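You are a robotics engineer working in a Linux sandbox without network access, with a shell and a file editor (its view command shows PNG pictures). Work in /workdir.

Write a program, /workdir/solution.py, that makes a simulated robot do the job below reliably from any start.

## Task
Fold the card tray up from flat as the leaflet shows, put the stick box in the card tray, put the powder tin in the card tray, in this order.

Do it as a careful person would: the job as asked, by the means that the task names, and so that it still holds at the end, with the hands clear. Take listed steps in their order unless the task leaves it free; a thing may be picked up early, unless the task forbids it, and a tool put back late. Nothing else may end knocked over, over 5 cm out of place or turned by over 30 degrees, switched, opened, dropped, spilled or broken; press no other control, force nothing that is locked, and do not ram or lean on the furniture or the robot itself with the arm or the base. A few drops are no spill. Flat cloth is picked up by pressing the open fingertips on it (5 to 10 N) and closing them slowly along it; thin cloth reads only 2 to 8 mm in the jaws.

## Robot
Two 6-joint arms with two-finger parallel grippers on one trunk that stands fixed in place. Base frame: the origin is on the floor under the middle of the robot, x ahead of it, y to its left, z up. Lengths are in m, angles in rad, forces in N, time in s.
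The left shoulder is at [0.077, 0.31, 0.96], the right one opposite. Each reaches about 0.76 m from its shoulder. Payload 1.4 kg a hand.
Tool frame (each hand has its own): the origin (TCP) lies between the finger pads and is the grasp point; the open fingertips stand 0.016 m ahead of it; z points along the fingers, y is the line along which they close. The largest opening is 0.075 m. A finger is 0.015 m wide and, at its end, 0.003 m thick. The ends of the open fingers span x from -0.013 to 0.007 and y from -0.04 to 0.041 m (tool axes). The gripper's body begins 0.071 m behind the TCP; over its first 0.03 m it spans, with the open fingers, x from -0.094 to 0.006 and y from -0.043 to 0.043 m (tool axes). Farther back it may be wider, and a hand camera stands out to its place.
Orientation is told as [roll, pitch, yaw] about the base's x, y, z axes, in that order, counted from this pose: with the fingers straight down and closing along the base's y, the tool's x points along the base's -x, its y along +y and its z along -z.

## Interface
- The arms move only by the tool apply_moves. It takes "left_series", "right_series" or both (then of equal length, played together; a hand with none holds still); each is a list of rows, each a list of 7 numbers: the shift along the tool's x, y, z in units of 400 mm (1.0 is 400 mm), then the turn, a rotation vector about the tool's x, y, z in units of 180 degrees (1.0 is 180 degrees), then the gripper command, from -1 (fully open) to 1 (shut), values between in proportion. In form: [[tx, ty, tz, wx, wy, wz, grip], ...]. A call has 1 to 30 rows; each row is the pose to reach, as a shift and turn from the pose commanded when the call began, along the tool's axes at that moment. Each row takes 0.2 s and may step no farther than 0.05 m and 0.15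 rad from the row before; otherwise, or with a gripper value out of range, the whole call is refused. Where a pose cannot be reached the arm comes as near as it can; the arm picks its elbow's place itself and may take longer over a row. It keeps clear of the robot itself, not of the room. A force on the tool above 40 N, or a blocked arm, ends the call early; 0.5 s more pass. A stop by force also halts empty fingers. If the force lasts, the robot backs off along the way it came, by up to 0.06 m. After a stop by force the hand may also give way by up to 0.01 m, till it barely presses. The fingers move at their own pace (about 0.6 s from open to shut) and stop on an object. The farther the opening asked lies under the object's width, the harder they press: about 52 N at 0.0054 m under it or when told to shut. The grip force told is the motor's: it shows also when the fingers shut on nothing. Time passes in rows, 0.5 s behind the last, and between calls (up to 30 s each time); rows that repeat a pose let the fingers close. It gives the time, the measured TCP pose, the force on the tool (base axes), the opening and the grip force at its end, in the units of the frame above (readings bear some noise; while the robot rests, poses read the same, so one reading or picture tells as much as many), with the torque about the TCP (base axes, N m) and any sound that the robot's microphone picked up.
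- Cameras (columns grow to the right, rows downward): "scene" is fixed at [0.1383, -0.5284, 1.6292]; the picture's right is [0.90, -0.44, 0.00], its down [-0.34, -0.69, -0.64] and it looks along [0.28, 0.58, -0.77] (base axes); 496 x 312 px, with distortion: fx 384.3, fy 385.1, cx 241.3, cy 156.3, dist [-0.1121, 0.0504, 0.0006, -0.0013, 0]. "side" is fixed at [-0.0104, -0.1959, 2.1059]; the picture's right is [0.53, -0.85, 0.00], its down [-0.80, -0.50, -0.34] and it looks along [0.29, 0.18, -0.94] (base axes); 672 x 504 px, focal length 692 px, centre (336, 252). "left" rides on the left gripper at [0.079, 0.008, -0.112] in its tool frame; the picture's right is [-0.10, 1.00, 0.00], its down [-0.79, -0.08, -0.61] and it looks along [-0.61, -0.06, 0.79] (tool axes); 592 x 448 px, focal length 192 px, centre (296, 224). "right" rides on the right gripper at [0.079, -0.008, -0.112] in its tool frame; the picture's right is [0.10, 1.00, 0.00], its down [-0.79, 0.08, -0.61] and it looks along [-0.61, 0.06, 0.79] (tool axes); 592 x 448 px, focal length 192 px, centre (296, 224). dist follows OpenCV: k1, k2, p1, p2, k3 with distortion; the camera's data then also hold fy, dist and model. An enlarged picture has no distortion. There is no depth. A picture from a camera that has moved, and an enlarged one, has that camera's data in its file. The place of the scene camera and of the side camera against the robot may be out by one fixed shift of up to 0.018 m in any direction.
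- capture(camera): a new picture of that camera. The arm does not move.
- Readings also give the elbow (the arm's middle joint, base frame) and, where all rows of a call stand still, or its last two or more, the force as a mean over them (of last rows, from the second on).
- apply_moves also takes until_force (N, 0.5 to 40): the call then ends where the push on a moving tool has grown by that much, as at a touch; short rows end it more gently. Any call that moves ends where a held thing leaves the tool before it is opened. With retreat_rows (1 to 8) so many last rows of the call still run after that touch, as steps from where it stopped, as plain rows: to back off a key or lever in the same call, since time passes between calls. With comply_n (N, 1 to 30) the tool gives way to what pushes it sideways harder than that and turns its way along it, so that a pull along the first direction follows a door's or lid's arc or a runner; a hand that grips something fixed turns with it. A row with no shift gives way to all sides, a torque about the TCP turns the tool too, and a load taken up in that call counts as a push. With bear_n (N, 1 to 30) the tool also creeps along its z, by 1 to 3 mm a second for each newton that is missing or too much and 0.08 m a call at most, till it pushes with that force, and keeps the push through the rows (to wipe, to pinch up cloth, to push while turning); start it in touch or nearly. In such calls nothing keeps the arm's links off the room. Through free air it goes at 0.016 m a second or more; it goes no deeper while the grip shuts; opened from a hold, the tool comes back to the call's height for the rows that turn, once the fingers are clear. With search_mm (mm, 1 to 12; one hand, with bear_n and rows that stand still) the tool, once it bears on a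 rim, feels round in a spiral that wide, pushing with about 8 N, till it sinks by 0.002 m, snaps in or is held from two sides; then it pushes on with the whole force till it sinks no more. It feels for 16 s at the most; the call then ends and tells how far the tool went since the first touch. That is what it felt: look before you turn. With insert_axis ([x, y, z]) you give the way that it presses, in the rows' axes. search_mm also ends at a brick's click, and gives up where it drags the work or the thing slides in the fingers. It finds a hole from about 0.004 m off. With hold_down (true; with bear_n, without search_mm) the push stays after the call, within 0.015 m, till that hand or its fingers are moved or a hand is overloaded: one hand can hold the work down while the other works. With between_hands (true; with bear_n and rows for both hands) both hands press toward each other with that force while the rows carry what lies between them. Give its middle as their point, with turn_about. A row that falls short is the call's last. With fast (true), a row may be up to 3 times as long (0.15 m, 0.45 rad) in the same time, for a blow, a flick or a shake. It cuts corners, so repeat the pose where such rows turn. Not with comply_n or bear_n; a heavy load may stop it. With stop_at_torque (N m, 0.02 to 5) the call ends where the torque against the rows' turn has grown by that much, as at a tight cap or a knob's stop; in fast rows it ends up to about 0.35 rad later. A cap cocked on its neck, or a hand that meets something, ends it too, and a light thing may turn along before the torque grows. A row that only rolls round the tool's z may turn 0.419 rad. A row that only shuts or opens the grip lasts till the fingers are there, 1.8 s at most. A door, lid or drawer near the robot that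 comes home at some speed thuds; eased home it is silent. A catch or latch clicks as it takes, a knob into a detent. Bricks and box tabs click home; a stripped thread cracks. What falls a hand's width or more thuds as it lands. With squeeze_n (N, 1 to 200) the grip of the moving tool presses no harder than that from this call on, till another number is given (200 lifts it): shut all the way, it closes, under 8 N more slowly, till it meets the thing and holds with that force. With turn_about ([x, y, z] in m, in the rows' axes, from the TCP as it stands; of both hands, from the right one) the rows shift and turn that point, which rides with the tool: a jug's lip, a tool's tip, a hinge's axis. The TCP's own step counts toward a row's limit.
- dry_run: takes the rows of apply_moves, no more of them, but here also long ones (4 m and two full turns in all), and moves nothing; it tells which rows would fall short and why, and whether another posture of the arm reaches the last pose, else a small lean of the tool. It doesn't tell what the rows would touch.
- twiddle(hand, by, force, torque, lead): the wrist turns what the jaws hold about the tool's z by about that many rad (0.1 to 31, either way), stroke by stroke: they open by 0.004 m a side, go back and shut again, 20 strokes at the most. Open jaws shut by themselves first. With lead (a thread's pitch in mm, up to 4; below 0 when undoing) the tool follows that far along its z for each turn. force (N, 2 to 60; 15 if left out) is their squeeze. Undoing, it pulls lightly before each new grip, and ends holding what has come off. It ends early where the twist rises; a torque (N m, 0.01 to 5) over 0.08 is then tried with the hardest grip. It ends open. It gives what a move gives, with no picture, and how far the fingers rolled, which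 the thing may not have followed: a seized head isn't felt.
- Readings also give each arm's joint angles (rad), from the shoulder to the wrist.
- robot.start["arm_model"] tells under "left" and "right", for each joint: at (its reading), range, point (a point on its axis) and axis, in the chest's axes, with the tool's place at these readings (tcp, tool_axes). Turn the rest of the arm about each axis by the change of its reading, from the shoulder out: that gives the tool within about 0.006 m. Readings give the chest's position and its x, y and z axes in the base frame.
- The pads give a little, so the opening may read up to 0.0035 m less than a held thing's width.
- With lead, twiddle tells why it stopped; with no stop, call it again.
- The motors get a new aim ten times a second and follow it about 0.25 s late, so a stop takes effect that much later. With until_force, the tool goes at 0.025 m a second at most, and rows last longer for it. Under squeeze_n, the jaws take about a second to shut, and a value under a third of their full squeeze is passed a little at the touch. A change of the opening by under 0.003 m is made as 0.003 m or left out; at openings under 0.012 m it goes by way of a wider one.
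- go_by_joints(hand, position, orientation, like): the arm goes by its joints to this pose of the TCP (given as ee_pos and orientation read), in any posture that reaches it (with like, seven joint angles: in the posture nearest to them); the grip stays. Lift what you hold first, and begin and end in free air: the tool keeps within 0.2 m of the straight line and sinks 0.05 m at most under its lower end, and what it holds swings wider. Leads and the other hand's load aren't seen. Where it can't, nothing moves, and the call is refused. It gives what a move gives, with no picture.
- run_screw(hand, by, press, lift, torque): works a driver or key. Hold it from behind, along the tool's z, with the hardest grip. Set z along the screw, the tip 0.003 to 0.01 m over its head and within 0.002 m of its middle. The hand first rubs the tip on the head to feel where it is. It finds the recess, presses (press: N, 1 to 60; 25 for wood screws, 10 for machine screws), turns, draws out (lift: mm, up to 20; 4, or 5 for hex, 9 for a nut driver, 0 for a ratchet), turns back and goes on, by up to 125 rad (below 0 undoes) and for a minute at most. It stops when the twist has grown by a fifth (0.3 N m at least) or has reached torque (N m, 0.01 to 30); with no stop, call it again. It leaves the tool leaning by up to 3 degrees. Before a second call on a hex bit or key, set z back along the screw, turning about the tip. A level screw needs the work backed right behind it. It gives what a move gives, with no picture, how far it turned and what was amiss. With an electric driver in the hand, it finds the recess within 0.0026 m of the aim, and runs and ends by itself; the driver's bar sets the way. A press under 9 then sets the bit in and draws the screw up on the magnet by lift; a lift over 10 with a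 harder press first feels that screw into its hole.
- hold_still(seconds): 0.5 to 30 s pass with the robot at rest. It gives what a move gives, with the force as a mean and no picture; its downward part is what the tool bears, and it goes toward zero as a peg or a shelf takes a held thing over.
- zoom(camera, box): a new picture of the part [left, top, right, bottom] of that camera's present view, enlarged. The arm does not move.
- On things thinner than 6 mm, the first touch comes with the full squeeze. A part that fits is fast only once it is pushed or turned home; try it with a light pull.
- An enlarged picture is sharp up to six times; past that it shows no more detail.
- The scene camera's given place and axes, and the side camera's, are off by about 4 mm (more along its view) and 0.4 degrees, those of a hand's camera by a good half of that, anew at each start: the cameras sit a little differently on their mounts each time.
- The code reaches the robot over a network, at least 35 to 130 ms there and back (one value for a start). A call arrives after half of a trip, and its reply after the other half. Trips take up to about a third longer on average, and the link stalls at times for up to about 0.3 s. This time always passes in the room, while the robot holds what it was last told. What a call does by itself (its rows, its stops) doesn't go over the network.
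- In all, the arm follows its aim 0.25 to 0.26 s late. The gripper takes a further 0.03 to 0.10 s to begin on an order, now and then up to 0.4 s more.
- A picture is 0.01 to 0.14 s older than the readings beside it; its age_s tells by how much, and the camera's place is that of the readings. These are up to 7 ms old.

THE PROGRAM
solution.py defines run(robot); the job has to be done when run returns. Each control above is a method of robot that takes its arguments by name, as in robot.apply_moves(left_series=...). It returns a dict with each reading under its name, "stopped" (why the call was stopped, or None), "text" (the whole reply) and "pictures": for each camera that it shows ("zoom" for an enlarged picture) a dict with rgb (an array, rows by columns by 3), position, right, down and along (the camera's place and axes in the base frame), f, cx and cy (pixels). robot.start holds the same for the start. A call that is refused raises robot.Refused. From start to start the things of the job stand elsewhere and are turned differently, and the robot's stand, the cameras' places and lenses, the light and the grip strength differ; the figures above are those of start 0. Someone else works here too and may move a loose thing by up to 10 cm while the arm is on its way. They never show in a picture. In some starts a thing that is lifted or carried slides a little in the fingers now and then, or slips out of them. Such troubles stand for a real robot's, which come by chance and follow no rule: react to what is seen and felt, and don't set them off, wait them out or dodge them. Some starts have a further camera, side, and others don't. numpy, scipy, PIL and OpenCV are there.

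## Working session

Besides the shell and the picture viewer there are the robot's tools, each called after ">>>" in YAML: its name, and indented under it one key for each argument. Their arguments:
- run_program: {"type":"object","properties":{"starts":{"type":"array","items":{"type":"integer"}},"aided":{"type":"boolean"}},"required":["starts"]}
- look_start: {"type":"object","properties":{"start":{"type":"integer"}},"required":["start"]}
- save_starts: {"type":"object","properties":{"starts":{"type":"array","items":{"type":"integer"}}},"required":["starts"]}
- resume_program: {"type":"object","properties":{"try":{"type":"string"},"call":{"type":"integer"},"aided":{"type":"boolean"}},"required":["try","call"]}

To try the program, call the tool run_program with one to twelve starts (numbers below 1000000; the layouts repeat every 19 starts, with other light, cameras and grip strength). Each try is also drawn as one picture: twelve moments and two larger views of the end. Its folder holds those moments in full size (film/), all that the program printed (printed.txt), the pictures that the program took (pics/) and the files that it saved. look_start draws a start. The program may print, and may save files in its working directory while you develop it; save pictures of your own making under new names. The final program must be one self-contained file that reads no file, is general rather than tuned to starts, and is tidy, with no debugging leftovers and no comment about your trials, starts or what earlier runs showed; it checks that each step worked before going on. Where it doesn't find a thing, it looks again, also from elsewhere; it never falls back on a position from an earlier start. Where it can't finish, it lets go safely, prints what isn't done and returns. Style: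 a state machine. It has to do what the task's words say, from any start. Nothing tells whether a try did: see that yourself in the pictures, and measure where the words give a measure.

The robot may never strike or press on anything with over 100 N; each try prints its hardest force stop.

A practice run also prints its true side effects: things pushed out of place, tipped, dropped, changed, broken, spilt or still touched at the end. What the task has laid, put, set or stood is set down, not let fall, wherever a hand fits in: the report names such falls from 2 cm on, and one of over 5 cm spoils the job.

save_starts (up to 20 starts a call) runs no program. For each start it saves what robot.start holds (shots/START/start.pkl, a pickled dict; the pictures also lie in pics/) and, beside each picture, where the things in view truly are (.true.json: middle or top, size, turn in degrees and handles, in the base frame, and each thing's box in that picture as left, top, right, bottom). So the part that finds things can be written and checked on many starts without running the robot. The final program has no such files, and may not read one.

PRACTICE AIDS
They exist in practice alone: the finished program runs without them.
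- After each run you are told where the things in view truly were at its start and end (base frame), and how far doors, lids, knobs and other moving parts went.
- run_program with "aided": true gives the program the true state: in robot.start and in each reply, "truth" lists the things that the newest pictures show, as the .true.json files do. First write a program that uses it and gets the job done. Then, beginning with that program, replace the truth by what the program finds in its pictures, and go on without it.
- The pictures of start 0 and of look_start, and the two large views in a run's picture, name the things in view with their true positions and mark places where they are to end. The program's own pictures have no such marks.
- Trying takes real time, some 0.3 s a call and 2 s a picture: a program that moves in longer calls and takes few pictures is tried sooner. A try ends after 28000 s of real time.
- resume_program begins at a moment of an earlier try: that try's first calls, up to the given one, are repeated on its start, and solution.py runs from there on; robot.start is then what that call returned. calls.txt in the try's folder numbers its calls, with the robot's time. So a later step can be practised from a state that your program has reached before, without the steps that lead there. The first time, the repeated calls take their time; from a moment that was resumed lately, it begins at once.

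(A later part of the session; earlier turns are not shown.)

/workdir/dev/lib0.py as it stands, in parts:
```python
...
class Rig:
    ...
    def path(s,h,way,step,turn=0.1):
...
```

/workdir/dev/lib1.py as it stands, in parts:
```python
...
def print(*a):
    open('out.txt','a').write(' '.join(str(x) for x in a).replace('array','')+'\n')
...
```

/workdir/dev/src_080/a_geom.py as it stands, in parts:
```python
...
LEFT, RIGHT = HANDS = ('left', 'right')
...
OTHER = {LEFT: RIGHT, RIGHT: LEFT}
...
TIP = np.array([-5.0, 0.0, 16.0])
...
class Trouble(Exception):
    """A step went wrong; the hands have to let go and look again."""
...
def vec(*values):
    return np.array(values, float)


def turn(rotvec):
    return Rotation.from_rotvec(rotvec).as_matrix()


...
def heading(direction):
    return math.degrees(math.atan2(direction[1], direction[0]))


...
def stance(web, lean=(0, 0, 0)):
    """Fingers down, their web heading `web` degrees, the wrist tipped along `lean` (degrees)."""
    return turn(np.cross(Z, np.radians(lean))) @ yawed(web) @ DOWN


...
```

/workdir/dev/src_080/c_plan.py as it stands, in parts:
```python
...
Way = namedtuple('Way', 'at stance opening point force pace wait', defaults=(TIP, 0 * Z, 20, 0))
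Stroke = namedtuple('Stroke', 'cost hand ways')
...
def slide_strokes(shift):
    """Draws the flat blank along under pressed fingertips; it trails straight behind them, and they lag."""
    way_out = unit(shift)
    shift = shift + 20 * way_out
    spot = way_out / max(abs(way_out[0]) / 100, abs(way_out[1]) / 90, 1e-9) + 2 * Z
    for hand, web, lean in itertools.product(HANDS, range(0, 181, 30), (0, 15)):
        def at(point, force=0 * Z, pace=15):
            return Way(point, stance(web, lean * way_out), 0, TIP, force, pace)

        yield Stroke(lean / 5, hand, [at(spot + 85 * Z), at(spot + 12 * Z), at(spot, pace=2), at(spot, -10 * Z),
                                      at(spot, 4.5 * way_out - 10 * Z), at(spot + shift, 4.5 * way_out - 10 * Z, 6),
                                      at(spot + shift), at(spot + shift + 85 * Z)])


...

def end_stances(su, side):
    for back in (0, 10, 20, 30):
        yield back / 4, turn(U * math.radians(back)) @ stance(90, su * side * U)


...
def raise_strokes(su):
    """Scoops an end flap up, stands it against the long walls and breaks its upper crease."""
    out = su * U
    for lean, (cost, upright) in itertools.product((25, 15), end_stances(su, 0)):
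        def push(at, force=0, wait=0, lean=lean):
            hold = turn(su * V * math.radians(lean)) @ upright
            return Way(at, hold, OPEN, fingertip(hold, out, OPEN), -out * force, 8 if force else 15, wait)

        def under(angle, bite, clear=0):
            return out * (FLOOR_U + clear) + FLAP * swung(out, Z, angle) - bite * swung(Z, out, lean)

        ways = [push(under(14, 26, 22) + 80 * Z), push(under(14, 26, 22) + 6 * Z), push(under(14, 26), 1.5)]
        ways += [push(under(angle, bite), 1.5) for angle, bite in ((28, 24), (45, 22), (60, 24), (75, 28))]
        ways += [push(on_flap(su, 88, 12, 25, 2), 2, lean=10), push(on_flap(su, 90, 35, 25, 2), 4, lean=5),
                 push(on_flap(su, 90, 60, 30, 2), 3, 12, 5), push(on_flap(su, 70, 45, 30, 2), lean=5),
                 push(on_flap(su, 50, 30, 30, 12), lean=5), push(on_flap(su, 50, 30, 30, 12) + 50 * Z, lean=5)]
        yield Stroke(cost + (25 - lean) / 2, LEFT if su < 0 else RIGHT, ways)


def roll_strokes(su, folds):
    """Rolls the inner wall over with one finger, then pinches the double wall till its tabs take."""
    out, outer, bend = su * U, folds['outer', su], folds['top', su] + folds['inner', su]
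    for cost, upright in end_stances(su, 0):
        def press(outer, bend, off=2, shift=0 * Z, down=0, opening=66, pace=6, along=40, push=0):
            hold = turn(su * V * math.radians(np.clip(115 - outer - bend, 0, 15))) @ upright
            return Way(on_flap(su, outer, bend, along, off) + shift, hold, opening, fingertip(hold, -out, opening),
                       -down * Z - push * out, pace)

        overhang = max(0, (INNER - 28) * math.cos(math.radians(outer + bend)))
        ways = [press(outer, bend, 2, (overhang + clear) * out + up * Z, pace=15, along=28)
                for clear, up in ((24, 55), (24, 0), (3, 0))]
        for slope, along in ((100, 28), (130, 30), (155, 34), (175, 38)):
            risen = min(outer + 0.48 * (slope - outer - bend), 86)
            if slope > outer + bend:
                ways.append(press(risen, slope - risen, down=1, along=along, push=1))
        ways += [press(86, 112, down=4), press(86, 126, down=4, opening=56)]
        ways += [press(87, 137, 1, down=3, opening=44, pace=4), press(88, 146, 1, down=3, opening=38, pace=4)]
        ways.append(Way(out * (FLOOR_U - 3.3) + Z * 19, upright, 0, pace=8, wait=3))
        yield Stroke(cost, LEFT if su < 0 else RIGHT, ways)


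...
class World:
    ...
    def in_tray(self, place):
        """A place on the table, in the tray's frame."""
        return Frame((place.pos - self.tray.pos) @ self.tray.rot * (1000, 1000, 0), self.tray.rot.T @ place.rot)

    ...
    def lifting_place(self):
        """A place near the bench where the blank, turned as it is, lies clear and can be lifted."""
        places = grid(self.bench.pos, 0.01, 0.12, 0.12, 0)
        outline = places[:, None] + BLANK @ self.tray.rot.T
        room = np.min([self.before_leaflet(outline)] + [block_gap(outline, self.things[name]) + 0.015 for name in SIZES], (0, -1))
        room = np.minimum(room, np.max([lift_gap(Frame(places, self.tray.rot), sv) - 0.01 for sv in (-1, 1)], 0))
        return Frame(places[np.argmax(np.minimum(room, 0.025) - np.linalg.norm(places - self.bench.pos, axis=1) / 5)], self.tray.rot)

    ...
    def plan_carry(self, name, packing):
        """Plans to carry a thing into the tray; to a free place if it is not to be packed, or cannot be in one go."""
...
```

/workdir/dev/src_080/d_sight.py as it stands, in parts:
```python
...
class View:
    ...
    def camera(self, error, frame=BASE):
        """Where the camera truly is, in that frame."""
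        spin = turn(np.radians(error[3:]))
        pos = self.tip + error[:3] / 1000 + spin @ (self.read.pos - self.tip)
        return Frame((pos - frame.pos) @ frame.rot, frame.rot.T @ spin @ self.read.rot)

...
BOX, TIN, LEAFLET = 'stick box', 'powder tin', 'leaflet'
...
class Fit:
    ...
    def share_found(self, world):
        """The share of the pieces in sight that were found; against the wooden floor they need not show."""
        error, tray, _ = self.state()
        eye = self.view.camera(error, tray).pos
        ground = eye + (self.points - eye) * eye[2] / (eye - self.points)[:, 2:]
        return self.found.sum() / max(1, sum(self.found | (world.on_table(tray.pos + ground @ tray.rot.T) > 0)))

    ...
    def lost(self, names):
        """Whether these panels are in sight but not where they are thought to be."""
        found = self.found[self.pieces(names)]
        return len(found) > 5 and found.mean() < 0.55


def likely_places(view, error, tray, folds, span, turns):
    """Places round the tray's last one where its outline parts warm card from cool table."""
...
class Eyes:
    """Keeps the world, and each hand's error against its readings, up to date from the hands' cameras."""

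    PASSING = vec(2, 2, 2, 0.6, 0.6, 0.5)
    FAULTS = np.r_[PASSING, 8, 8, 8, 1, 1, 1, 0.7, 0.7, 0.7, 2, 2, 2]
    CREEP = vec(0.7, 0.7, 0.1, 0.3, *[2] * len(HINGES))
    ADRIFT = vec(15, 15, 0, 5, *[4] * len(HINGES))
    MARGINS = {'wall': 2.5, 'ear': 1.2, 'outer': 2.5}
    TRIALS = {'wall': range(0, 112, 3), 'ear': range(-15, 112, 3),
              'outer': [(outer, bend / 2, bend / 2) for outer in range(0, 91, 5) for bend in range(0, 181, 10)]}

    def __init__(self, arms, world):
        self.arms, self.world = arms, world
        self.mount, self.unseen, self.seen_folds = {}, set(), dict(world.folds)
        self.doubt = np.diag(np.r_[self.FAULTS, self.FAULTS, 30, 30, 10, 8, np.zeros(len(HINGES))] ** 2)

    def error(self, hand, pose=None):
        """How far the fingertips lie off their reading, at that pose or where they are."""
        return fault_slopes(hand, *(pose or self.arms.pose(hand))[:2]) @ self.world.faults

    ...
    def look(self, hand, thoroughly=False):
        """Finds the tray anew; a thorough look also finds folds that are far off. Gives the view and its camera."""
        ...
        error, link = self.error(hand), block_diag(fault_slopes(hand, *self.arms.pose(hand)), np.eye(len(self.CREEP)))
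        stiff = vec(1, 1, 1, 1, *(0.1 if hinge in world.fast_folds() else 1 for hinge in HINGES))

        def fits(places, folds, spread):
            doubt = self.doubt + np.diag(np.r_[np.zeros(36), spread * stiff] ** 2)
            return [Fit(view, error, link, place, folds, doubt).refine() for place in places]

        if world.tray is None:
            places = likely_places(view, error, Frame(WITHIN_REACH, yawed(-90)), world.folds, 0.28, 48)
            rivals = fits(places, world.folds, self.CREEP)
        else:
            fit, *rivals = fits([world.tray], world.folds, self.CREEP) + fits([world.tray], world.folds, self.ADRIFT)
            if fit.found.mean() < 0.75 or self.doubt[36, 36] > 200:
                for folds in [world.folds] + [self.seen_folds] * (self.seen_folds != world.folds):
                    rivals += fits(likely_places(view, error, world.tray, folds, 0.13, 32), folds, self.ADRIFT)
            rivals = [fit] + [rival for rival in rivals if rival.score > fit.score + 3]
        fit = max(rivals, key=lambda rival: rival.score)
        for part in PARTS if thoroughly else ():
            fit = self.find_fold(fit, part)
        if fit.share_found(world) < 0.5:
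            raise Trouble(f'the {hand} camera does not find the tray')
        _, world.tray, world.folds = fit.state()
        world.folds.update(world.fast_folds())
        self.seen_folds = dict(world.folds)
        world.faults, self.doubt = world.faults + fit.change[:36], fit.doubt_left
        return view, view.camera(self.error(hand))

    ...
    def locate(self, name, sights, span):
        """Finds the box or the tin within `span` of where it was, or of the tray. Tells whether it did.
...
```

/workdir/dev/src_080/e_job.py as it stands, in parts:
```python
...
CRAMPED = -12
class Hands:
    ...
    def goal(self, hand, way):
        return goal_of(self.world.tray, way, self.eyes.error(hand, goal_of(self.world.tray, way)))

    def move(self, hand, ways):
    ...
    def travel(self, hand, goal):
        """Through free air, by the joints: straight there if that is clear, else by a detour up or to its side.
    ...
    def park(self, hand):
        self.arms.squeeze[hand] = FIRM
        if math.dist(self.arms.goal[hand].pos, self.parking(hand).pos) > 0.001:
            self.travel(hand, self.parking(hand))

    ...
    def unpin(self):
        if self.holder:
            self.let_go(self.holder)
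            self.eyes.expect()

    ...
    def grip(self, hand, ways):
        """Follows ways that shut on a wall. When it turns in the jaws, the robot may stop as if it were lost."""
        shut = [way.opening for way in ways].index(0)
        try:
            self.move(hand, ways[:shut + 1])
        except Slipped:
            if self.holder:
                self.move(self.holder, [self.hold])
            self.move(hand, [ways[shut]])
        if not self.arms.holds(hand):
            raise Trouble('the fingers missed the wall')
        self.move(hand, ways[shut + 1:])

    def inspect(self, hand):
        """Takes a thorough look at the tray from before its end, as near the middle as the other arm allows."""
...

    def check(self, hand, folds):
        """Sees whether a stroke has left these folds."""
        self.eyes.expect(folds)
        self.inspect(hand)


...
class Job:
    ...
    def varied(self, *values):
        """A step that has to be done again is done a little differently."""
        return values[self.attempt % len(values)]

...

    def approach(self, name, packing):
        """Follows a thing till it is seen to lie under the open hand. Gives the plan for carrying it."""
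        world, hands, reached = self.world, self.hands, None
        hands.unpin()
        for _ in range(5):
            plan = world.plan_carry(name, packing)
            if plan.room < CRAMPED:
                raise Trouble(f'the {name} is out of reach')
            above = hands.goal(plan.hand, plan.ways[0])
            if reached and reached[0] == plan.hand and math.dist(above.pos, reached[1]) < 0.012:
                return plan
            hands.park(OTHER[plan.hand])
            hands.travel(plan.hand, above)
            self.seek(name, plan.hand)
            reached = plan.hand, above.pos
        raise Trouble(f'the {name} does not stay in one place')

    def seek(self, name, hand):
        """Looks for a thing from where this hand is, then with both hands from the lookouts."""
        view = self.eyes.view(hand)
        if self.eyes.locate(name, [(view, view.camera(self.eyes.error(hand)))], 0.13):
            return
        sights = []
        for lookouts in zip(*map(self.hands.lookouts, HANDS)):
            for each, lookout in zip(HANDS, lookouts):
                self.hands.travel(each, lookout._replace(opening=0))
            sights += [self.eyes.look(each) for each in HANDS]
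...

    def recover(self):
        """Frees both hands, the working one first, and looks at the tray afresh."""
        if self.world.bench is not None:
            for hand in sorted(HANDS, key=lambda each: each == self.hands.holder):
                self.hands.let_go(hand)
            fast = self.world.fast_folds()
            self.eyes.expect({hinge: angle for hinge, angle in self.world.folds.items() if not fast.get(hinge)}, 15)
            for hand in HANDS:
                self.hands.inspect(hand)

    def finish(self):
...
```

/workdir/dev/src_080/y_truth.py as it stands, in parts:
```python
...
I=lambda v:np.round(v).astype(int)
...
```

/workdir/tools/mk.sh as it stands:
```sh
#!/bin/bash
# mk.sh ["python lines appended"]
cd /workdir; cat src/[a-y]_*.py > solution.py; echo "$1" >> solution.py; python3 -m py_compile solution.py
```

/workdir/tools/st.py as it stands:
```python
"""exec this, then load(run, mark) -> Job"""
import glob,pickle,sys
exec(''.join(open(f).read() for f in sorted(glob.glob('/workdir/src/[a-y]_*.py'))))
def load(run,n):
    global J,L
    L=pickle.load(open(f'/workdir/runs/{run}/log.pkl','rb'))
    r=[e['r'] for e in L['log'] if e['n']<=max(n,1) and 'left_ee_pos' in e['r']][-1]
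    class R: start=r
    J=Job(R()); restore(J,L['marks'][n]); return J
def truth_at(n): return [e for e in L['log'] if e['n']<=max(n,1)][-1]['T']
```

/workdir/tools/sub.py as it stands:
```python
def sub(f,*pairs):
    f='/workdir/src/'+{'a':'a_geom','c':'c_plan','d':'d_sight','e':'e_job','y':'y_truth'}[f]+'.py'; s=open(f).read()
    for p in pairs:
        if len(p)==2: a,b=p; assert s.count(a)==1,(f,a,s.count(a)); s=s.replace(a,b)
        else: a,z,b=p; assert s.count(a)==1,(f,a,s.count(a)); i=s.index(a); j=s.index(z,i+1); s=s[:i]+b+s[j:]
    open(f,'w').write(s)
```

```bash
cd /workdir && cat > /tmp/a.py <<'E'
exec(open('/workdir/tools/st.py').read())
for run,a,b in (('080_start74',423,478),('080_start71',441,480)):
    J=load(run,a); looks={n:s for n,h,s in L['looks']}
    print(run,'belief',I(J.world.things[BOX].pos*1000),round(heading(J.world.things[BOX].rot[:,0])))
    for e in L['log']:
        if a<=e['n']<=b and e['name']!='go_by_joints':
            r=e['r']; t=e['T'][BOX]
            if e['name']=='capture': print(e['n'],'look',list(r['pictures']), I(np.array(t['centre'])*1000),t['yaw']); continue
            print(e['n'],e['name'][:4],I(vec(*r['left_ee_pos'])*1000),I(np.degrees(r['left_orientation'])),round(r['left_grip_width']*1000),I(vec(*r['right_ee_pos'])*1000),'box',I(np.array(t['centre'])*1000),t['yaw'])
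E
python3 /tmp/a.py
```

```text
080_start74 belief [525 311 748] 11
424 appl [487 298 842] [  0 -36   9] 75 [ 280 -341  941] box [524 309 749] 11.0
426 look ['left'] [524 309 749] 11.0
427 appl [520 308 834] [-2 -6 28] 75 [ 280 -341  941] box [524 309 749] 11.0
429 look ['left'] [524 309 749] 11.0
430 appl [489 302 841] [  0 -36  12] 75 [ 280 -341  941] box [524 309 749] 11.0
432 look ['left'] [524 309 749] 11.0
433 appl [523 309 835] [-3 -6 30] 75 [ 280 -341  941] box [524 309 749] 11.0
435 look ['left'] [524 309 749] 11.0
436 appl [494 304 841] [  0 -35  11] 75 [ 280 -341  941] box [524 309 749] 11.0
438 look ['left'] [524 309 749] 11.0
439 appl [494 304 842] [  0 -35  11] 75 [ 280 -341  941] box [524 309 749] 11.0
440 appl [493 304 858] [  0 -36  11] 75 [ 280 -341  941] box [524 309 749] 11.0
441 appl [280 340 940] [ 0  0 30] 0 [ 280 -341  941] box [524 309 749] 11.0
443 appl [280 340 940] [ 0  0 30] 0 [ 280 -341  941] box [524 309 749] 11.0
444 appl [280 340 940] [ 0  0 30] 0 [ 280 -341  941] box [524 309 749] 11.0
445 appl [292  34 904] [ -6 -22   8] 0 [ 280 -341  941] box [524 309 749] 11.0
447 look ['left'] [524 309 749] 11.0
448 appl [280 340 941] [ 0  0 30] 0 [ 279 -341  941] box [524 309 749] 11.0
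450 appl [279 340 941] [ 0  0 30] 0 [314 -67 890] box [524 309 749] 11.0
452 look ['right'] [524 309 749] 11.0
453 appl [279 340 941] [ 0  0 30] 0 [ 280 -340  941] box [524 309 749] 11.0
455 appl [479 299 840] [  0 -35   9] 75 [ 280 -340  941] box [524 309 749] 11.0
457 look ['left'] [524 309 749] 11.0
458 appl [522 309 834] [-3 -6 30] 75 [ 280 -340  941] box [524 309 749] 11.0
460 look ['left'] [524 309 749] 11.0
461 appl [489 301 841] [  0 -35  13] 75 [ 280 -340  941] box [524 309 749] 11.0
463 look ['left'] [524 309 749] 11.0
464 appl [520 310 768] [  0 -35   9] 75 [ 280 -340  941] box [524 309 749] 11.0
465 hold [520 310 768] [  0 -35   9] 75 [ 280 -340  941] box [524 309 749] 11.0
466 appl [524 311 769] [  1 -36   9] 35 [ 280 -340  941] box [524 311 749] 11.0
467 hold [524 311 769] [  1 -36   9] 35 [ 280 -340  941] box [524 311 749] 11.0
468 appl [471 299 858] [  0 -35   9] 35 [ 280 -340  941] box [472 301 837] 11.0
469 appl [360  27 858] [  6 -33 -87] 35 [ 280 -340  941] box [364  46 839] -81.0
471 look ['left'] [364  46 839] -81.0
472 appl [356  22 770] [  5 -34 -87] 51 [ 280 -340  941] box [363  43 752] -82.0
473 hold [356  22 770] [  5 -34 -87] 51 [ 280 -340  941] box [363  43 752] -82.0
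474 appl [358  21 862] [  6 -34 -87] 51 [ 280 -340  941] box [363  43 752] -82.0
475 look ['left'] [363  43 752] -82.0
476 appl [283 341 942] [ 0 -1 30] 0 [ 280 -340  941] box [363  43 752] -82.0
478 appl [283 341 942] [ 0 -1 30] 0 [ 529 -250  836] box [363  43 752] -82.0
080_start71 belief [628 286 753] 117
442 appl [578 350 859] [ -5 -40 -52] 75 [ 280 -340  942] box [627 289 755] 117.0
443 appl [611 345 840] [  5 -45 -67] 75 [ 280 -340  942] box [627 289 755] 117.0
445 look ['left'] [627 289 755] 117.0
446 appl [595 357 836] [  4 -45 -67] 75 [ 280 -340  942] box [627 289 755] 117.0
448 look ['left'] [627 289 755] 117.0
449 appl [621 315 767] [  5 -45 -67] 75 [ 280 -340  942] box [627 289 755] 117.0
450 hold [622 315 767] [  5 -45 -67] 75 [ 280 -340  942] box [627 289 755] 117.0
451 appl [620 315 764] [  5 -45 -67] 36 [ 280 -340  942] box [631 291 755] 115.0
452 hold [620 315 764] [  5 -45 -67] 36 [ 280 -340  942] box [631 291 755] 115.0
453 appl [582 377 852] [  2 -45 -65] 36 [ 280 -340  942] box [594 348 843] 115.0
454 appl [384  -4 857] [  3 -45 -92] 36 [ 280 -340  942] box [385 -25 844] 89.0
456 look ['left'] [385 -25 844] 89.0
457 appl [382  -8 770] [  4 -46 -93] 52 [ 280 -340  942] box [383 -26 758] 90.0
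458 hold [382  -8 770] [  4 -46 -93] 52 [ 280 -340  942] box [383 -26 758] 90.0
459 appl [381  -6 862] [  3 -46 -92] 52 [ 280 -340  942] box [383 -26 758] 90.0
460 look ['left'] [383 -26 758] 90.0
461 appl [278 340 940] [ 0  0 30] 0 [ 280 -340  942] box [383 -26 758] 90.0
463 appl [278 340 940] [ 0  0 30] 0 [379 -23 842] box [383 -26 758] 90.0
465 look ['right'] [383 -26 758] 90.0
466 appl [278 340 940] [ 0  0 30] 0 [376 -13 768] box [383 -26 758] 90.0
467 hold [278 340 940] [ 0  0 30] 0 [376 -13 768] box [383 -26 758] 90.0
468 appl [278 340 940] [ 0  0 30] 0 [377 -13 768] box [383 -26 758] 89.0
469 hold [278 340 940] [ 0  0 30] 0 [377 -13 768] box [383 -26 758] 89.0
470 appl [278 340 940] [ 0  0 30] 0 [374 -17 858] box [380 -27 846] 89.0
471 appl [278 340 940] [ 0  0 30] 0 [378   0 862] box [385 -10 852] 90.0
473 look ['right'] [385 -10 852] 90.0
474 appl [278 340 940] [ 0  0 30] 0 [377  -2 769] box [383 -15 758] 91.0
475 hold [278 340 940] [ 0  0 30] 0 [377  -2 769] box [383 -15 758] 91.0
476 appl [278 340 940] [ 0  0 30] 0 [379  -4 865] box [383 -15 758] 91.0
477 look ['right'] [383 -15 758] 91.0
478 appl [278 340 940] [ 0  0 30] 0 [ 275 -341  941] box [383 -15 758] 91.0
480 appl [278 340 940] [ 0  0 30] 0 [ 521 -292  849] box [383 -15 758] 91.0
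```

```bash
cd /workdir && cat tools/sub.py && cat > /tmp/p.py <<'E'
import sys; sys.path.insert(0,'/workdir/tools')
from sub import sub
sub('c',("itertools.product(HANDS, range(0, 181, 30), (0, 15)):\n        def at(","itertools.product(HANDS, range(-30, 211, 15), (0, 15)):\n        def at("),
("""def end_stances(su, side):
    for back in (0, 10, 20, 30):
        yield back / 4, turn(U * math.radians(back)) @ stance(90, su * side * U)
""","""def end_stances():
    \"\"\"Stances that close along the tray, each with the degrees by which it leans toward the robot.\"\"\"
    return [(back, stance(90, -back * V)) for back in (0, 10, 20, 30)]
"""),
("for lean, (cost, upright) in itertools.product((25, 15), end_stances(su, 0)):","for lean, (back, upright) in itertools.product((25, 15), end_stances()):"),
("""        ways = [push(under(14, 26, 22) + 80 * Z), push(under(14, 26, 22) + 6 * Z), push(under(14, 26), 1.5)]
""","""        low = 15 + back / 10
        ways = [push(under(low, 26, 22) + 80 * Z), push(under(low, 26, 22) + 5 * Z), push(under(low, 26), 1.5)]
"""),
("yield Stroke(cost + (25 - lean) / 2, LEFT","yield Stroke(back / 3 + (25 - lean) / 2, LEFT"),
("for cost, upright in end_stances(su, 0):","for back, upright in end_stances():"),
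("pace=8, wait=3))\n        yield Stroke(cost, LEFT","pace=8, wait=3))\n        yield Stroke(back / 4, LEFT"))
sub('d',("self.mount, self.unseen, self.seen_folds = {}, set(), dict(world.folds)","self.mount, self.unseen, self.seen_folds, self.lost = {}, set(), dict(world.folds), False"),
("""                for folds in [world.folds] + [self.seen_folds] * (self.seen_folds != world.folds):
                    rivals += fits(likely_places(view, error, world.tray, folds, 0.13, 32), folds, self.ADRIFT)
""","""                for folds in [world.folds] + [self.seen_folds] * (self.seen_folds != world.folds):
                    places = likely_places(view, error, world.tray, folds, *(self.FAR if self.lost else self.NEAR))
                    rivals += fits(places, folds, self.ADRIFT)
"""),
("world.folds, 0.28, 48)","world.folds, *self.FAR)"),
("    MARGINS = {'wall'","    NEAR, FAR = (0.13, 32), (0.28, 48)\n    MARGINS = {'wall'"),
("""        if fit.share_found(world) < 0.5:
""","""        self.lost = fit.share_found(world) < 0.5
        if self.lost:
"""))
sub('e',("""        try:
            self.move(hand, ways[:shut + 1])
        except Slipped:
            if self.holder:
                self.move(self.holder, [self.hold])
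            self.move(hand, [ways[shut]])
""","""        for first in (0, shut, shut):
            with contextlib.suppress(Slipped):
                if first and self.holder:
                    self.move(self.holder, [self.hold])
                self.move(hand, ways[first:shut + 1])
                break
"""),
("    def check(self, hand, folds):",'''    def look_round(self):
        """Takes the hands from lookout to lookout. Gives the sights so far wherever the tray is seen."""
        sights = []
        for lookouts in zip(*map(self.lookouts, HANDS)):
            for hand, lookout in zip(HANDS, lookouts):
                self.travel(hand, lookout._replace(opening=0))
            for hand in HANDS:
                with contextlib.suppress(Trouble):
                    sights.append(self.eyes.look(hand))
            if sights:
                yield sights

    def check(self, hand, folds):'''),
("    def approach(self, name, packing):","    def recover(self):",'''    def approach(self, name, packing):
        """Follows a thing till it is seen to lie under the open hand. Gives the plan for carrying it."""
        world, hands = self.world, self.hands
        hands.unpin()
        for _ in range(5):
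            plan, before = world.plan_carry(name, packing), world.in_tray(world.things[name])
            if plan.room < CRAMPED:
                raise Trouble(f'the {name} is out of reach')
            above = hands.goal(plan.hand, plan.ways[0])
            hands.park(OTHER[plan.hand])
            hands.travel(plan.hand, above)
            self.seek(name, plan.hand)
            now = world.in_tray(world.things[name])
            shift, stayed = now.pos - before.pos, math.dist(self.arms.goal[plan.hand].pos, above.pos) < 0.02
            if stayed and np.linalg.norm(shift) < 15 and abs(now.rot[:, 0] @ before.rot[:, 1]) < 0.1:
                return plan._replace(ways=[way._replace(at=way.at + shift) for way in plan.ways[:4]] + plan.ways[4:])
        raise Trouble(f'the {name} does not stay in one place')

    def seek(self, name, hand):
        """Looks for a thing from where this hand is, then with both hands from the lookouts."""
        view = self.eyes.view(hand)
        if not (self.eyes.locate(name, [(view, view.camera(self.eyes.error(hand)))], 0.13)
                or any(self.eyes.locate(name, sights, 0.5) for sights in self.hands.look_round())):
            raise Trouble(f'the {name} is not to be seen')

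'''),
("""            for hand in HANDS:
                self.hands.inspect(hand)
""","""            if self.eyes.lost and not any(self.hands.look_round()):
                raise Trouble('the tray is not to be seen')
            for hand in HANDS:
                self.hands.park(OTHER[hand])
                self.hands.inspect(hand)
"""))
E
python3 /tmp/p.py; grep -n "end_stances" src/*.py; sed -n '/def recover/,/def finish/p' src/e_job.py
python3 - <<'E'
import glob
exec(''.join(open(f).read() for f in sorted(glob.glob('/workdir/src/[a-c]_*.py'))))
print(abs(turn(U * math.radians(20)) @ stance(90)-stance(90,-20*V)).max())
E
```

```text
def sub(f,*pairs):
    f='/workdir/src/'+{'a':'a_geom','c':'c_plan','d':'d_sight','e':'e_job','y':'y_truth'}[f]+'.py'; s=open(f).read()
    for p in pairs:
        if len(p)==2: a,b=p; assert s.count(a)==1,(f,a,s.count(a)); s=s.replace(a,b)
        else: a,z,b=p; assert s.count(a)==1,(f,a,s.count(a)); i=s.index(a); j=s.index(z,i+1); s=s[:i]+b+s[j:]
    open(f,'w').write(s)
src/c_plan.py:169:def end_stances():
src/c_plan.py:184:    for lean, (back, upright) in itertools.product((25, 15), end_stances()):
src/c_plan.py:204:    for back, upright in end_stances():
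    def recover(self):
        """Frees both hands, the working one first, and looks at the tray afresh."""
        if self.world.bench is not None:
            for hand in sorted(HANDS, key=lambda each: each == self.hands.holder):
                self.hands.let_go(hand)
            fast = self.world.fast_folds()
            self.eyes.expect({hinge: angle for hinge, angle in self.world.folds.items() if not fast.get(hinge)}, 15)
            if self.eyes.lost and not any(self.hands.look_round()):
                raise Trouble('the tray is not to be seen')
            for hand in HANDS:
                self.hands.park(OTHER[hand])
                self.hands.inspect(hand)

    def finish(self):
0.0
```

```bash
cd /workdir && cat > /tmp/p.py <<'E'
import sys; sys.path.insert(0,'/workdir/tools')
from sub import sub
sub('e',("""            if self.eyes.lost and not any(self.hands.look_round()):
                raise Trouble('the tray is not to be seen')
            for hand in HANDS:
""","""            if self.eyes.lost:
                next(self.hands.look_round(), None)
            for hand in self.varied(HANDS, HANDS[::-1]):
"""),
("and looks at the tray afresh.","and looks at the tray afresh; from afar if it was lost."))
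E
python3 /tmp/p.py; cat > /tmp/a.py <<'E'
exec(open('/workdir/tools/st.py').read())
J=load('080_start68',35); w=J.world; place=w.lifting_place(); print(I(w.tray.pos*1000),I(place.pos*1000),I(w.bench.pos*1000))
p=w.plan(slide_strokes(w.in_tray(place).pos)); print(p.room,p.hand,p.ways[1].at,heading(-p.ways[1].stance[:,0]))
E
python3 /tmp/a.py; tools/mk.sh "STATE=('080_start68',42); STOP_AFTER='crease'; MAX_TROUBLE=3
def main(j):
    j.eyes.lost=False
    try: j.recover()
    except Trouble: j.recover()
    j.run()"
```

```text
[539 -39 739] [380  30 739] [380  30 739]
2.9917936011710915 left [-100.      -78.5425   14.    ] 15.000000000000002
```

>>> resume_program:
  try: "080_start68"
  call: 42
  aided: true

```text
start 68: the program ran to its end; ended at 311 s after 81 calls; force stops 0; side effects: none; picture: runs/081_start68/film.png
truly, at the start (base frame, m): card tray middle [0.539, -0.036, 0.74], turned -61.0 degrees; stick box middle [0.353, 0.245, 0.749], turned -29.0 degrees; card tray inside top [0.543, -0.034, 0.741], turned -61.0 degrees; powder tin middle [0.543, -0.276, 0.76], turned 163.0 degrees; card tray left front ear middle [0.392, 0.037, 0.74], turned to 0.0 degrees (shut 90.0, open 0.0); card tray left inner wall middle [0.442, 0.141, 0.74], turned to 0.0 degrees (shut 90.0, open 0.0); card tray left wall top middle [0.458, 0.113, 0.74], turned to 0.0 degrees (shut 90.0, open 0.0); card tray front wall middle [0.455, -0.082, 0.74], turned to 0.0 degrees (shut 90.0, open 0.0); card tray left outer wall middle [0.473, 0.085, 0.74], turned to 0.0 degrees (shut 90.0, open 0.0); card tray right front ear middle [0.521, -0.199, 0.74], turned to 0.0 degrees (shut 90.0, open 0.0); card tray left back ear middle [0.557, 0.127, 0.74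], turned to 0.0 degrees (shut 90.0, open 0.0); card tray right outer wall middle [0.605, -0.157, 0.74], turned to 0.0 degrees (shut 90.0, open 0.0); card tray right wall top middle [0.621, -0.185, 0.74], turned to 0.0 degrees (shut 90.0, open 0.0); card tray back wall middle [0.623, 0.01, 0.74], turned to 0.0 degrees (shut 90.0, open 0.0); card tray right inner wall middle [0.636, -0.213, 0.74], turned to 0.0 degrees (shut 90.0, open 0.0); card tray right back ear middle [0.687, -0.109, 0.74], turned to 0.0 degrees (shut 90.0, open 0.0)
truly, at the end (base frame, m): card tray middle [0.391, 0.029, 0.74], turned -88.0 degrees; stick box middle [0.538, 0.321, 0.749], turned 0.0 degrees; card tray inside top [0.395, 0.029, 0.741], turned -88.0 degrees; powder tin middle [0.543, -0.276, 0.76], turned 163.0 degrees; card tray left inner wall middle [0.384, 0.231, 0.74], turned to -0.0 degrees (shut 90.0, open 0.0); card tray left front ear middle [0.296, 0.161, 0.753], turned to 0.1 degrees (shut 90.0, open 0.0); card tray left wall top middle [0.385, 0.199, 0.74], turned to -0.0 degrees (shut 90.0, open 0.0); card tray left outer wall middle [0.386, 0.167, 0.74], turned to 0.4 degrees (shut 90.0, open 0.0); card tray right inner wall middle [0.397, -0.172, 0.74], turned to -0.0 degrees (shut 90.0, open 0.0); card tray right front ear middle [0.304, -0.108, 0.753], turned to 0.0 degrees (shut 90.0, open 0.0); card tray right wall top middle [0.396, -0.141, 0.74], turned to -0.0 degrees (shut 90.0, open 0.0); card tray left back ear middle [0.473, 0.167, 0.759], turned to -0.0 degrees (shut 90.0, open 0.0); card tray right outer wall middle [0.395, -0.108, 0.74], turned to 0.4 degrees (shut 90.0, open 0.0); card tray right back ear middle [0.481, -0.103, 0.759], turned to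 -0.0 degrees (shut 90.0, open 0.0); card tray front wall middle [0.299, 0.026, 0.754], turned to 28.6 degrees (shut 90.0, open 0.0); card tray back wall middle [0.478, 0.032, 0.76], turned to 43.6 degrees (shut 90.0, open 0.0)
truly, parts that move: card tray left front ear turns from 90 (shut) to 0 (open) degrees: 0 at the start, 0 to 0.1 on the way, 0.1 at the end; card tray left inner wall turns from 90 (shut) to 0 (open) degrees: 0 at the start, 0 to 0 on the way, -0 at the end; card tray left wall top turns from 90 (shut) to 0 (open) degrees: 0 at the start, 0 to 0 on the way, -0 at the end; card tray front wall turns from 90 (shut) to 0 (open) degrees: 0 at the start, 0 to 54.8 on the way, 28.6 at the end; card tray left outer wall turns from 90 (shut) to 0 (open) degrees: 0 at the start, 0 to 1.8 on the way, 0.4 at the end; card tray right front ear turns from 90 (shut) to 0 (open) degrees: 0 at the start, 0 to 0 on the way, 0 at the end; card tray left back ear turns from 90 (shut) to 0 (open) degrees: 0 at the start, 0 to 0 on the way, -0 at the end; card tray right outer wall turns from 90 (shut) to 0 (open) degrees: 0 at the start, 0 to 1.7 on the way, 0.4 at the end
```

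```bash
cd /workdir && cat runs/081*/out.txt | cut -c1-250
```

```text
42 recover TROUBLE 51 the left camera does not find the tray | W 0 0 @[374 36] 28
51 recover | W 0 0 @[374 36] 28 
 103 r ERR tray[-2 -8 -9]
75 crease_walls room 19 l [-75 135]0[0 6] pin [-20 -91]157[18 -32] | W 29 44 @[391 29] 2 
END 123 sim 311 real 249 cpu 33
```

```bash
cd /workdir && cat > /tmp/p.py <<'E'
import sys; sys.path.insert(0,'/workdir/tools')
from sub import sub
sub('c',("""    spot = way_out / max(abs(way_out[0]) / 100, abs(way_out[1]) / 90, 1e-9) + 2 * Z
    for hand, web, lean in itertools.product(HANDS, range(-30, 211, 15), (0, 15)):
        def at(point, force=0 * Z, pace=15):
            return Way(point, stance(web, lean * way_out), 0, TIP, force, pace)

        yield Stroke(lean / 5, hand, [at(spot + 85 * Z), at(spot + 12 * Z), at(spot, pace=2), at(spot, -10 * Z),
                                      at(spot, 4.5 * way_out - 10 * Z), at(spot + shift, 4.5 * way_out - 10 * Z, 6),
                                      at(spot + shift), at(spot + shift + 85 * Z)])
""","""    front, pull = way_out / max(abs(way_out[0]) / 100, abs(way_out[1]) / 90, 1e-9), 4.5 * way_out - 10 * Z
    for hand, web, lean, lead in itertools.product(HANDS, range(0, 181, 30), (0, 15), (1, 0.75, 0.5)):
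        def at(offset, force=0 * Z, pace=15):
            return Way(lead * front + 2 * Z + offset, stance(web, lean * way_out), 0, TIP, force, pace)

        yield Stroke(lean / 5 - 8 * lead, hand, [at(85 * Z), at(12 * Z), at(0, pace=2), at(0, -10 * Z), at(0, pull),
                                                 at(shift, pull, 6), at(shift), at(shift + 85 * Z)])
"""))
E
python3 /tmp/p.py; python3 /tmp/a.py; time OMP_NUM_THREADS=1 python3 tools/fake2.py "range(19)" 2>&1 | cut -c1-220
```

```text
[539 -39 739] [380  30 739] [380  30 739]
15.516919635041596 left [-75.     -58.9068  14.    ] 119.99999999999999
0 [380   0] 0: clearbox 20other, raise+ 9arms, roll+ 6inner, raise- 8arms, roll- 6inner, 
1 [380   0] 0: wall+ 10Pear, raise+ 8arms, roll+ 6inner, raise- 8arms, roll- 6inner, 
2 [365   0] 0: clearbox 20other, raise+ 9arms, roll+ 6inner, raise- 9arms, roll- 6inner, 
3 [395  15] -6: roll+ 1arms, raise- 8arms, roll- 6inner, 
4 [380   0] 0: raise+ 8arms, roll+ 6inner, raise- 8arms, roll- 6inner, 
5 [380 -15] 0: raise+ 9arms, roll+ 6inner, raise- 8arms, roll- 6inner, 
6 [410  15] 0: raise+ 8arms, roll+ 6inner, raise- 8arms, roll- 6inner, packtin 5top, 
7 [380  15] 6: raise+ 8arms, roll+ 6inner, raise- 8arms, roll- 6inner, 
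8 [395   0] 0: cleartin 20other, ear+- 2other, raise+ 7arms, roll+ 6inner, raise- 8arms, roll- 6inner, 
9 [380   0] 0: ear+- 4other, raise+ 7arms, roll+ 6inner, raise- 9arms, roll- 6inner, 
10 [335   0] 0: cleartin 20other, ear++ 9tin, raise+ 9arms, roll+ 6inner, raise- 9arms, roll- 6inner, 
11 [425  90] -6: clearbox 20other, roll+ 6inner, raise- 8arms, roll- 6inner, 
12 [365  15] 6: cleartin 20other, raise+ 7arms, roll+ 6inner, ear-- 5trunk, raise- 9arms, roll- 6inner, 
13 [395 -15] -6: clearbox 20other, ear+- 1other, raise+ 6arms, roll+ 6inner, raise- 8arms, roll- 6inner, 
14 [395   0] 0: raise+ 8arms, roll+ 6inner, raise- 8arms, roll- 6inner, 
15 [395   0] 0: ear+- 3other, raise+ 7arms, roll+ 6inner, ear-- 5other, raise- 8arms, roll- 6inner, 
16 [380  15] 0: raise+ 8arms, roll+ 6inner, raise- 8arms, roll- 6inner, 
17 [380   0] 0: clearbox 19box, raise+ 8arms, roll+ 6inner, raise- 8arms, roll- 6inner, 
18 [380   0] 0: raise+ 9arms, roll+ 6inner, raise- 8arms, roll- 6inner, 
real	2m29.295s
user	4m32.548s
sys	0m13.035s
```

```bash
cd /workdir && tools/mk.sh "MAX_TROUBLE=8" && cp -r src dev/src_082
```

```text
(no output)
```

>>> run_program:
  starts: [75,77,79,80,83,85,86,87,89,92]
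  aided: true

```text
start 75: the program ran to its end; ended at 988 s after 389 calls; force stops 0; side effects: none; picture: runs/082_start75/film.png
truly, at the start (base frame, m): card tray middle [0.442, -0.017, 0.748], turned -120.0 degrees; stick box middle [0.511, 0.29, 0.758], turned 17.0 degrees; card tray inside top [0.445, -0.019, 0.75], turned -120.0 degrees; powder tin middle [0.518, -0.286, 0.769], turned 52.0 degrees; card tray right front ear middle [0.293, -0.087, 0.748], turned to 0.0 degrees (shut 90.0, open 0.0); card tray right wall top middle [0.357, -0.164, 0.748], turned to 0.0 degrees (shut 90.0, open 0.0); card tray right outer wall middle [0.373, -0.136, 0.748], turned to 0.0 degrees (shut 90.0, open 0.0); card tray right inner wall middle [0.341, -0.192, 0.748], turned to 0.0 degrees (shut 90.0, open 0.0); card tray front wall middle [0.359, 0.031, 0.748], turned to 0.0 degrees (shut 90.0, open 0.0); card tray right back ear middle [0.456, -0.181, 0.748], turned to 0.0 degrees (shut 90.0, open 0.0); card tray back wall middle [0.525, -0.065, 0.748], turned to 0.0 degrees (shut 90.0, open 0.0); card tray left front ear middle [0.428, 0.147, 0.748], turned to 0.0 degrees (shut 90.0, open 0.0); card tray left outer wall middle [0.511, 0.102, 0.748], turned to 0.0 degrees (shut 90.0, open 0.0); card tray left wall top middle [0.527, 0.13, 0.748], turned to 0.0 degrees (shut 90.0, open 0.0); card tray left back ear middle [0.591, 0.052, 0.748], turned to 0.0 degrees (shut 90.0, open 0.0); card tray left inner wall middle [0.543, 0.157, 0.748], turned to 0.0 degrees (shut 90.0, open 0.0)
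truly, at the end (base frame, m): card tray middle [0.368, -0.012, 0.748], turned -90.0 degrees; stick box middle [0.364, 0.015, 0.761], turned -90.0 degrees; card tray inside top [0.372, -0.012, 0.75], turned -90.0 degrees; powder tin middle [0.364, -0.079, 0.772], turned 81.0 degrees; card tray right wall top middle [0.368, -0.118, 0.807], turned to 88.2 degrees (shut 90.0, open 0.0); card tray right outer wall middle [0.368, -0.121, 0.778], turned to 89.5 degrees (shut 90.0, open 0.0); card tray left wall top middle [0.368, 0.093, 0.807], turned to 86.3 degrees (shut 90.0, open 0.0); card tray right inner wall middle [0.368, -0.114, 0.778], turned to 91.1 degrees (shut 90.0, open 0.0); card tray left front ear middle [0.332, 0.093, 0.776], turned to 89.6 degrees (shut 90.0, open 0.0); card tray left outer wall middle [0.368, 0.096, 0.778], turned to 89.5 degrees (shut 90.0, open 0.0); card tray right back ear middle [0.405, -0.118, 0.777], turned to 89.6 degrees (shut 90.0, open 0.0); card tray left inner wall middle [0.368, 0.089, 0.778], turned to 92.9 degrees (shut 90.0, open 0.0); card tray left back ear middle [0.405, 0.093, 0.777], turned to 89.6 degrees (shut 90.0, open 0.0); card tray front wall middle [0.302, -0.012, 0.778], turned to 90.2 degrees (shut 90.0, open 0.0); card tray back wall middle [0.435, -0.012, 0.778], turned to 89.4 degrees (shut 90.0, open 0.0)
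truly, parts that move: card tray right front ear turns from 90 (shut) to 0 (open) degrees: 0 at the start, -9.3 to 152.8 on the way, 89.6 at the end; card tray right wall top turns from 90 (shut) to 0 (open) degrees: 0 at the start, 0 to 98.8 on the way, 88.2 at the end; card tray right outer wall turns from 90 (shut) to 0 (open) degrees: 0 at the start, 0 to 90.9 on the way, 89.5 at the end; card tray right inner wall turns from 90 (shut) to 0 (open) degrees: 0 at the start, 0 to 111.5 on the way, 91.1 at the end; card tray front wall turns from 90 (shut) to 0 (open) degrees: 0 at the start, 0 to 139.2 on the way, 90.2 at the end; card tray right back ear turns from 90 (shut) to 0 (open) degrees: 0 at the start, -29.7 to 147.2 on the way, 89.6 at the end; card tray back wall turns from 90 (shut) to 0 (open) degrees: 0 at the start, 0 to 147.3 on the way, 89.4 at the end; card tray left front ear turns from 90 (shut) to 0 (open) degrees: 0 at the start, -9.3 to 154.5 on the way, 89.6 at the end
Done.

start 77: the program ran to its end; ended at 1462 s after 569 calls; force stops 3, the hardest at 40 N; side effects: none; picture: runs/082_start77/film.png
truly, at the start (base frame, m): card tray middle [0.328, 0.004, 0.734], turned -53.0 degrees; stick box middle [0.454, 0.35, 0.743], turned -176.0 degrees; card tray inside top [0.331, 0.007, 0.735], turned -53.0 degrees; powder tin middle [0.492, -0.265, 0.754], turned -172.0 degrees; card tray left back ear middle [0.323, 0.169, 0.734], turned to 0.0 degrees (shut 90.0, open 0.0); card tray back wall middle [0.405, 0.061, 0.734], turned to 0.0 degrees (shut 90.0, open 0.0); card tray left outer wall middle [0.246, 0.115, 0.734], turned to 0.0 degrees (shut 90.0, open 0.0); card tray left wall top middle [0.227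, 0.141, 0.734], turned to 0.0 degrees (shut 90.0, open 0.0); card tray left inner wall middle [0.208, 0.166, 0.734], turned to 0.0 degrees (shut 90.0, open 0.0); card tray left front ear middle [0.172, 0.056, 0.734], turned to 0.0 degrees (shut 90.0, open 0.0); card tray front wall middle [0.251, -0.053, 0.734], turned to 0.0 degrees (shut 90.0, open 0.0); card tray right back ear middle [0.484, -0.048, 0.734], turned to 0.0 degrees (shut 90.0, open 0.0); card tray right outer wall middle [0.409, -0.106, 0.734], turned to 0.0 degrees (shut 90.0, open 0.0); leaflet middle [0.624, -0.028, 0.865], turned -88.0 degrees; card tray right wall top middle [0.429, -0.132, 0.734], turned to 0.0 degrees (shut 90.0, open 0.0); card tray right front ear middle [0.332, -0.16, 0.734], turned to 0.0 degrees (shut 90.0, open 0.0)
truly, at the end (base frame, m): card tray middle [0.339, -0.013, 0.734], turned -85.0 degrees; stick box middle [0.334, 0.013, 0.746], turned 95.0 degrees; card tray inside top [0.343, -0.013, 0.735], turned -85.0 degrees; powder tin middle [0.34, -0.078, 0.757], turned 14.0 degrees; card tray right wall top middle [0.348, -0.118, 0.792], turned to 88.6 degrees (shut 90.0, open 0.0); card tray right front ear middle [0.311, -0.121, 0.762], turned to 89.6 degrees (shut 90.0, open 0.0); card tray right outer wall middle [0.348, -0.122, 0.763], turned to 89.5 degrees (shut 90.0, open 0.0); card tray right inner wall middle [0.347, -0.114, 0.763], turned to 90.7 degrees (shut 90.0, open 0.0); card tray left wall top middle [0.33, 0.091, 0.792], turned to 89.0 degrees (shut 90.0, open 0.0); card tray right back ear middle [0.385, -0.115, 0.762], turned to 89.6 degrees (shut 90.0, open 0.0); card tray left outer wall middle [0.33, 0.095, 0.763], turned to 89.5 degrees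 (shut 90.0, open 0.0); card tray left front ear middle [0.293, 0.088, 0.762], turned to 89.6 degrees (shut 90.0, open 0.0); card tray left inner wall middle [0.33, 0.088, 0.763], turned to 90.3 degrees (shut 90.0, open 0.0); card tray left back ear middle [0.367, 0.094, 0.762], turned to 89.6 degrees (shut 90.0, open 0.0); card tray front wall middle [0.272, -0.019, 0.763], turned to 89.4 degrees (shut 90.0, open 0.0); card tray back wall middle [0.405, -0.008, 0.763], turned to 89.4 degrees (shut 90.0, open 0.0)
truly, parts that move: card tray left back ear turns from 90 (shut) to 0 (open) degrees: 0 at the start, -7.3 to 155.3 on the way, 89.6 at the end; card tray back wall turns from 90 (shut) to 0 (open) degrees: 0 at the start, 0 to 138.2 on the way, 89.4 at the end; card tray left outer wall turns from 90 (shut) to 0 (open) degrees: 0 at the start, 0 to 90.5 on the way, 89.5 at the end; card tray left wall top turns from 90 (shut) to 0 (open) degrees: 0 at the start, -0.2 to 99.5 on the way, 89 at the end; card tray left inner wall turns from 90 (shut) to 0 (open) degrees: 0 at the start, -0.1 to 105.5 on the way, 90.3 at the end; card tray left front ear turns from 90 (shut) to 0 (open) degrees: 0 at the start, -12.8 to 152.8 on the way, 89.6 at the end; card tray front wall turns from 90 (shut) to 0 (open) degrees: 0 at the start, 0 to 140.9 on the way, 89.4 at the end; card tray right back ear turns from 90 (shut) to 0 (open) degrees: 0 at the start, -7.3 to 152.9 on the way, 89.6 at the end
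fold_wall: the left camera does not find the tray
fold_wall: the right arm stopped short: stopped in row 2 (left hand): the force on the tool passed its limit at 40 N (the readings are from after the stop); the commanded pose is now the measured one
fold_wall: the left arm stopped short: stopped in row 2 (right hand): the force on the tool passed its limit at 40 N (the readings are from after the stop); the commanded pose is now the measured one
fold_wall: the right arm stopped short: stopped in row 2 (left hand): the force on the tool passed its limit at 40 N (the readings are from after the stop); the commanded pose is now the measured one
Done.

start 79: the program ran to its end; ended at 1074 s after 415 calls; force stops 0; side effects: none; picture: runs/082_start79/film.png
truly, at the start (base frame, m): card tray middle [0.46, 0.101, 0.743], turned 109.0 degrees; stick box middle [0.355, 0.411, 0.752], turned 151.0 degrees; card tray inside top [0.457, 0.1, 0.744], turned 109.0 degrees; powder tin middle [0.58, -0.146, 0.763], turned 63.0 degrees; card tray right back ear middle [0.328, 0.198, 0.743], turned to 0.0 degrees (shut 90.0, open 0.0); card tray back wall middle [0.37, 0.07, 0.743], turned to 0.0 degrees (shut 90.0, open 0.0); card tray right outer wall middle [0.416, 0.231, 0.743], turned to 0.0 degrees (shut 90.0, open 0.0); card tray right wall top middle [0.406, 0.262, 0.743], turned to 0.0 degrees (shut 90.0, open 0.0); card tray right inner wall middle [0.395, 0.292, 0.743], turned to 0.0 degrees (shut 90.0, open 0.0); card tray right front ear middle [0.506, 0.259, 0.743], turned to 0.0 degrees (shut 90.0, open 0.0); card tray front wall middle [0.551, 0.132, 0.743], turned to 0.0 degrees (shut 90.0, open 0.0); card tray left back ear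 middle [0.415, -0.057, 0.743], turned to 0.0 degrees (shut 90.0, open 0.0); card tray left outer wall middle [0.505, -0.029, 0.743], turned to 0.0 degrees (shut 90.0, open 0.0); card tray left wall top middle [0.515, -0.06, 0.743], turned to 0.0 degrees (shut 90.0, open 0.0); card tray left front ear middle [0.593, 0.004, 0.743], turned to 0.0 degrees (shut 90.0, open 0.0)
truly, at the end (base frame, m): card tray middle [0.392, 0.005, 0.743], turned 97.0 degrees; stick box middle [0.385, 0.032, 0.755], turned 98.0 degrees; card tray inside top [0.388, 0.004, 0.744], turned 97.0 degrees; powder tin middle [0.396, -0.059, 0.766], turned 161.0 degrees; card tray right wall top middle [0.378, 0.109, 0.801], turned to 89.2 degrees (shut 90.0, open 0.0); card tray right back ear middle [0.341, 0.104, 0.77], turned to 89.6 degrees (shut 90.0, open 0.0); card tray right outer wall middle [0.377, 0.112, 0.772], turned to 89.5 degrees (shut 90.0, open 0.0); card tray left back ear middle [0.369, -0.104, 0.77], turned to 89.6 degrees (shut 90.0, open 0.0); card tray left wall top middle [0.405, -0.1, 0.801], turned to 88.9 degrees (shut 90.0, open 0.0); card tray left outer wall middle [0.406, -0.103, 0.772], turned to 89.5 degrees (shut 90.0, open 0.0); card tray left inner wall middle [0.405, -0.096, 0.772], turned to 90.4 degrees (shut 90.0, open 0.0); card tray left front ear middle [0.442, -0.095, 0.771], turned to 89.6 degrees (shut 90.0, open 0.0); card tray back wall middle [0.326, -0.004, 0.772], turned to 89.8 degrees (shut 90.0, open 0.0); card tray front wall middle [0.458, 0.013, 0.772], turned to 89.4 degrees (shut 90.0, open 0.0)
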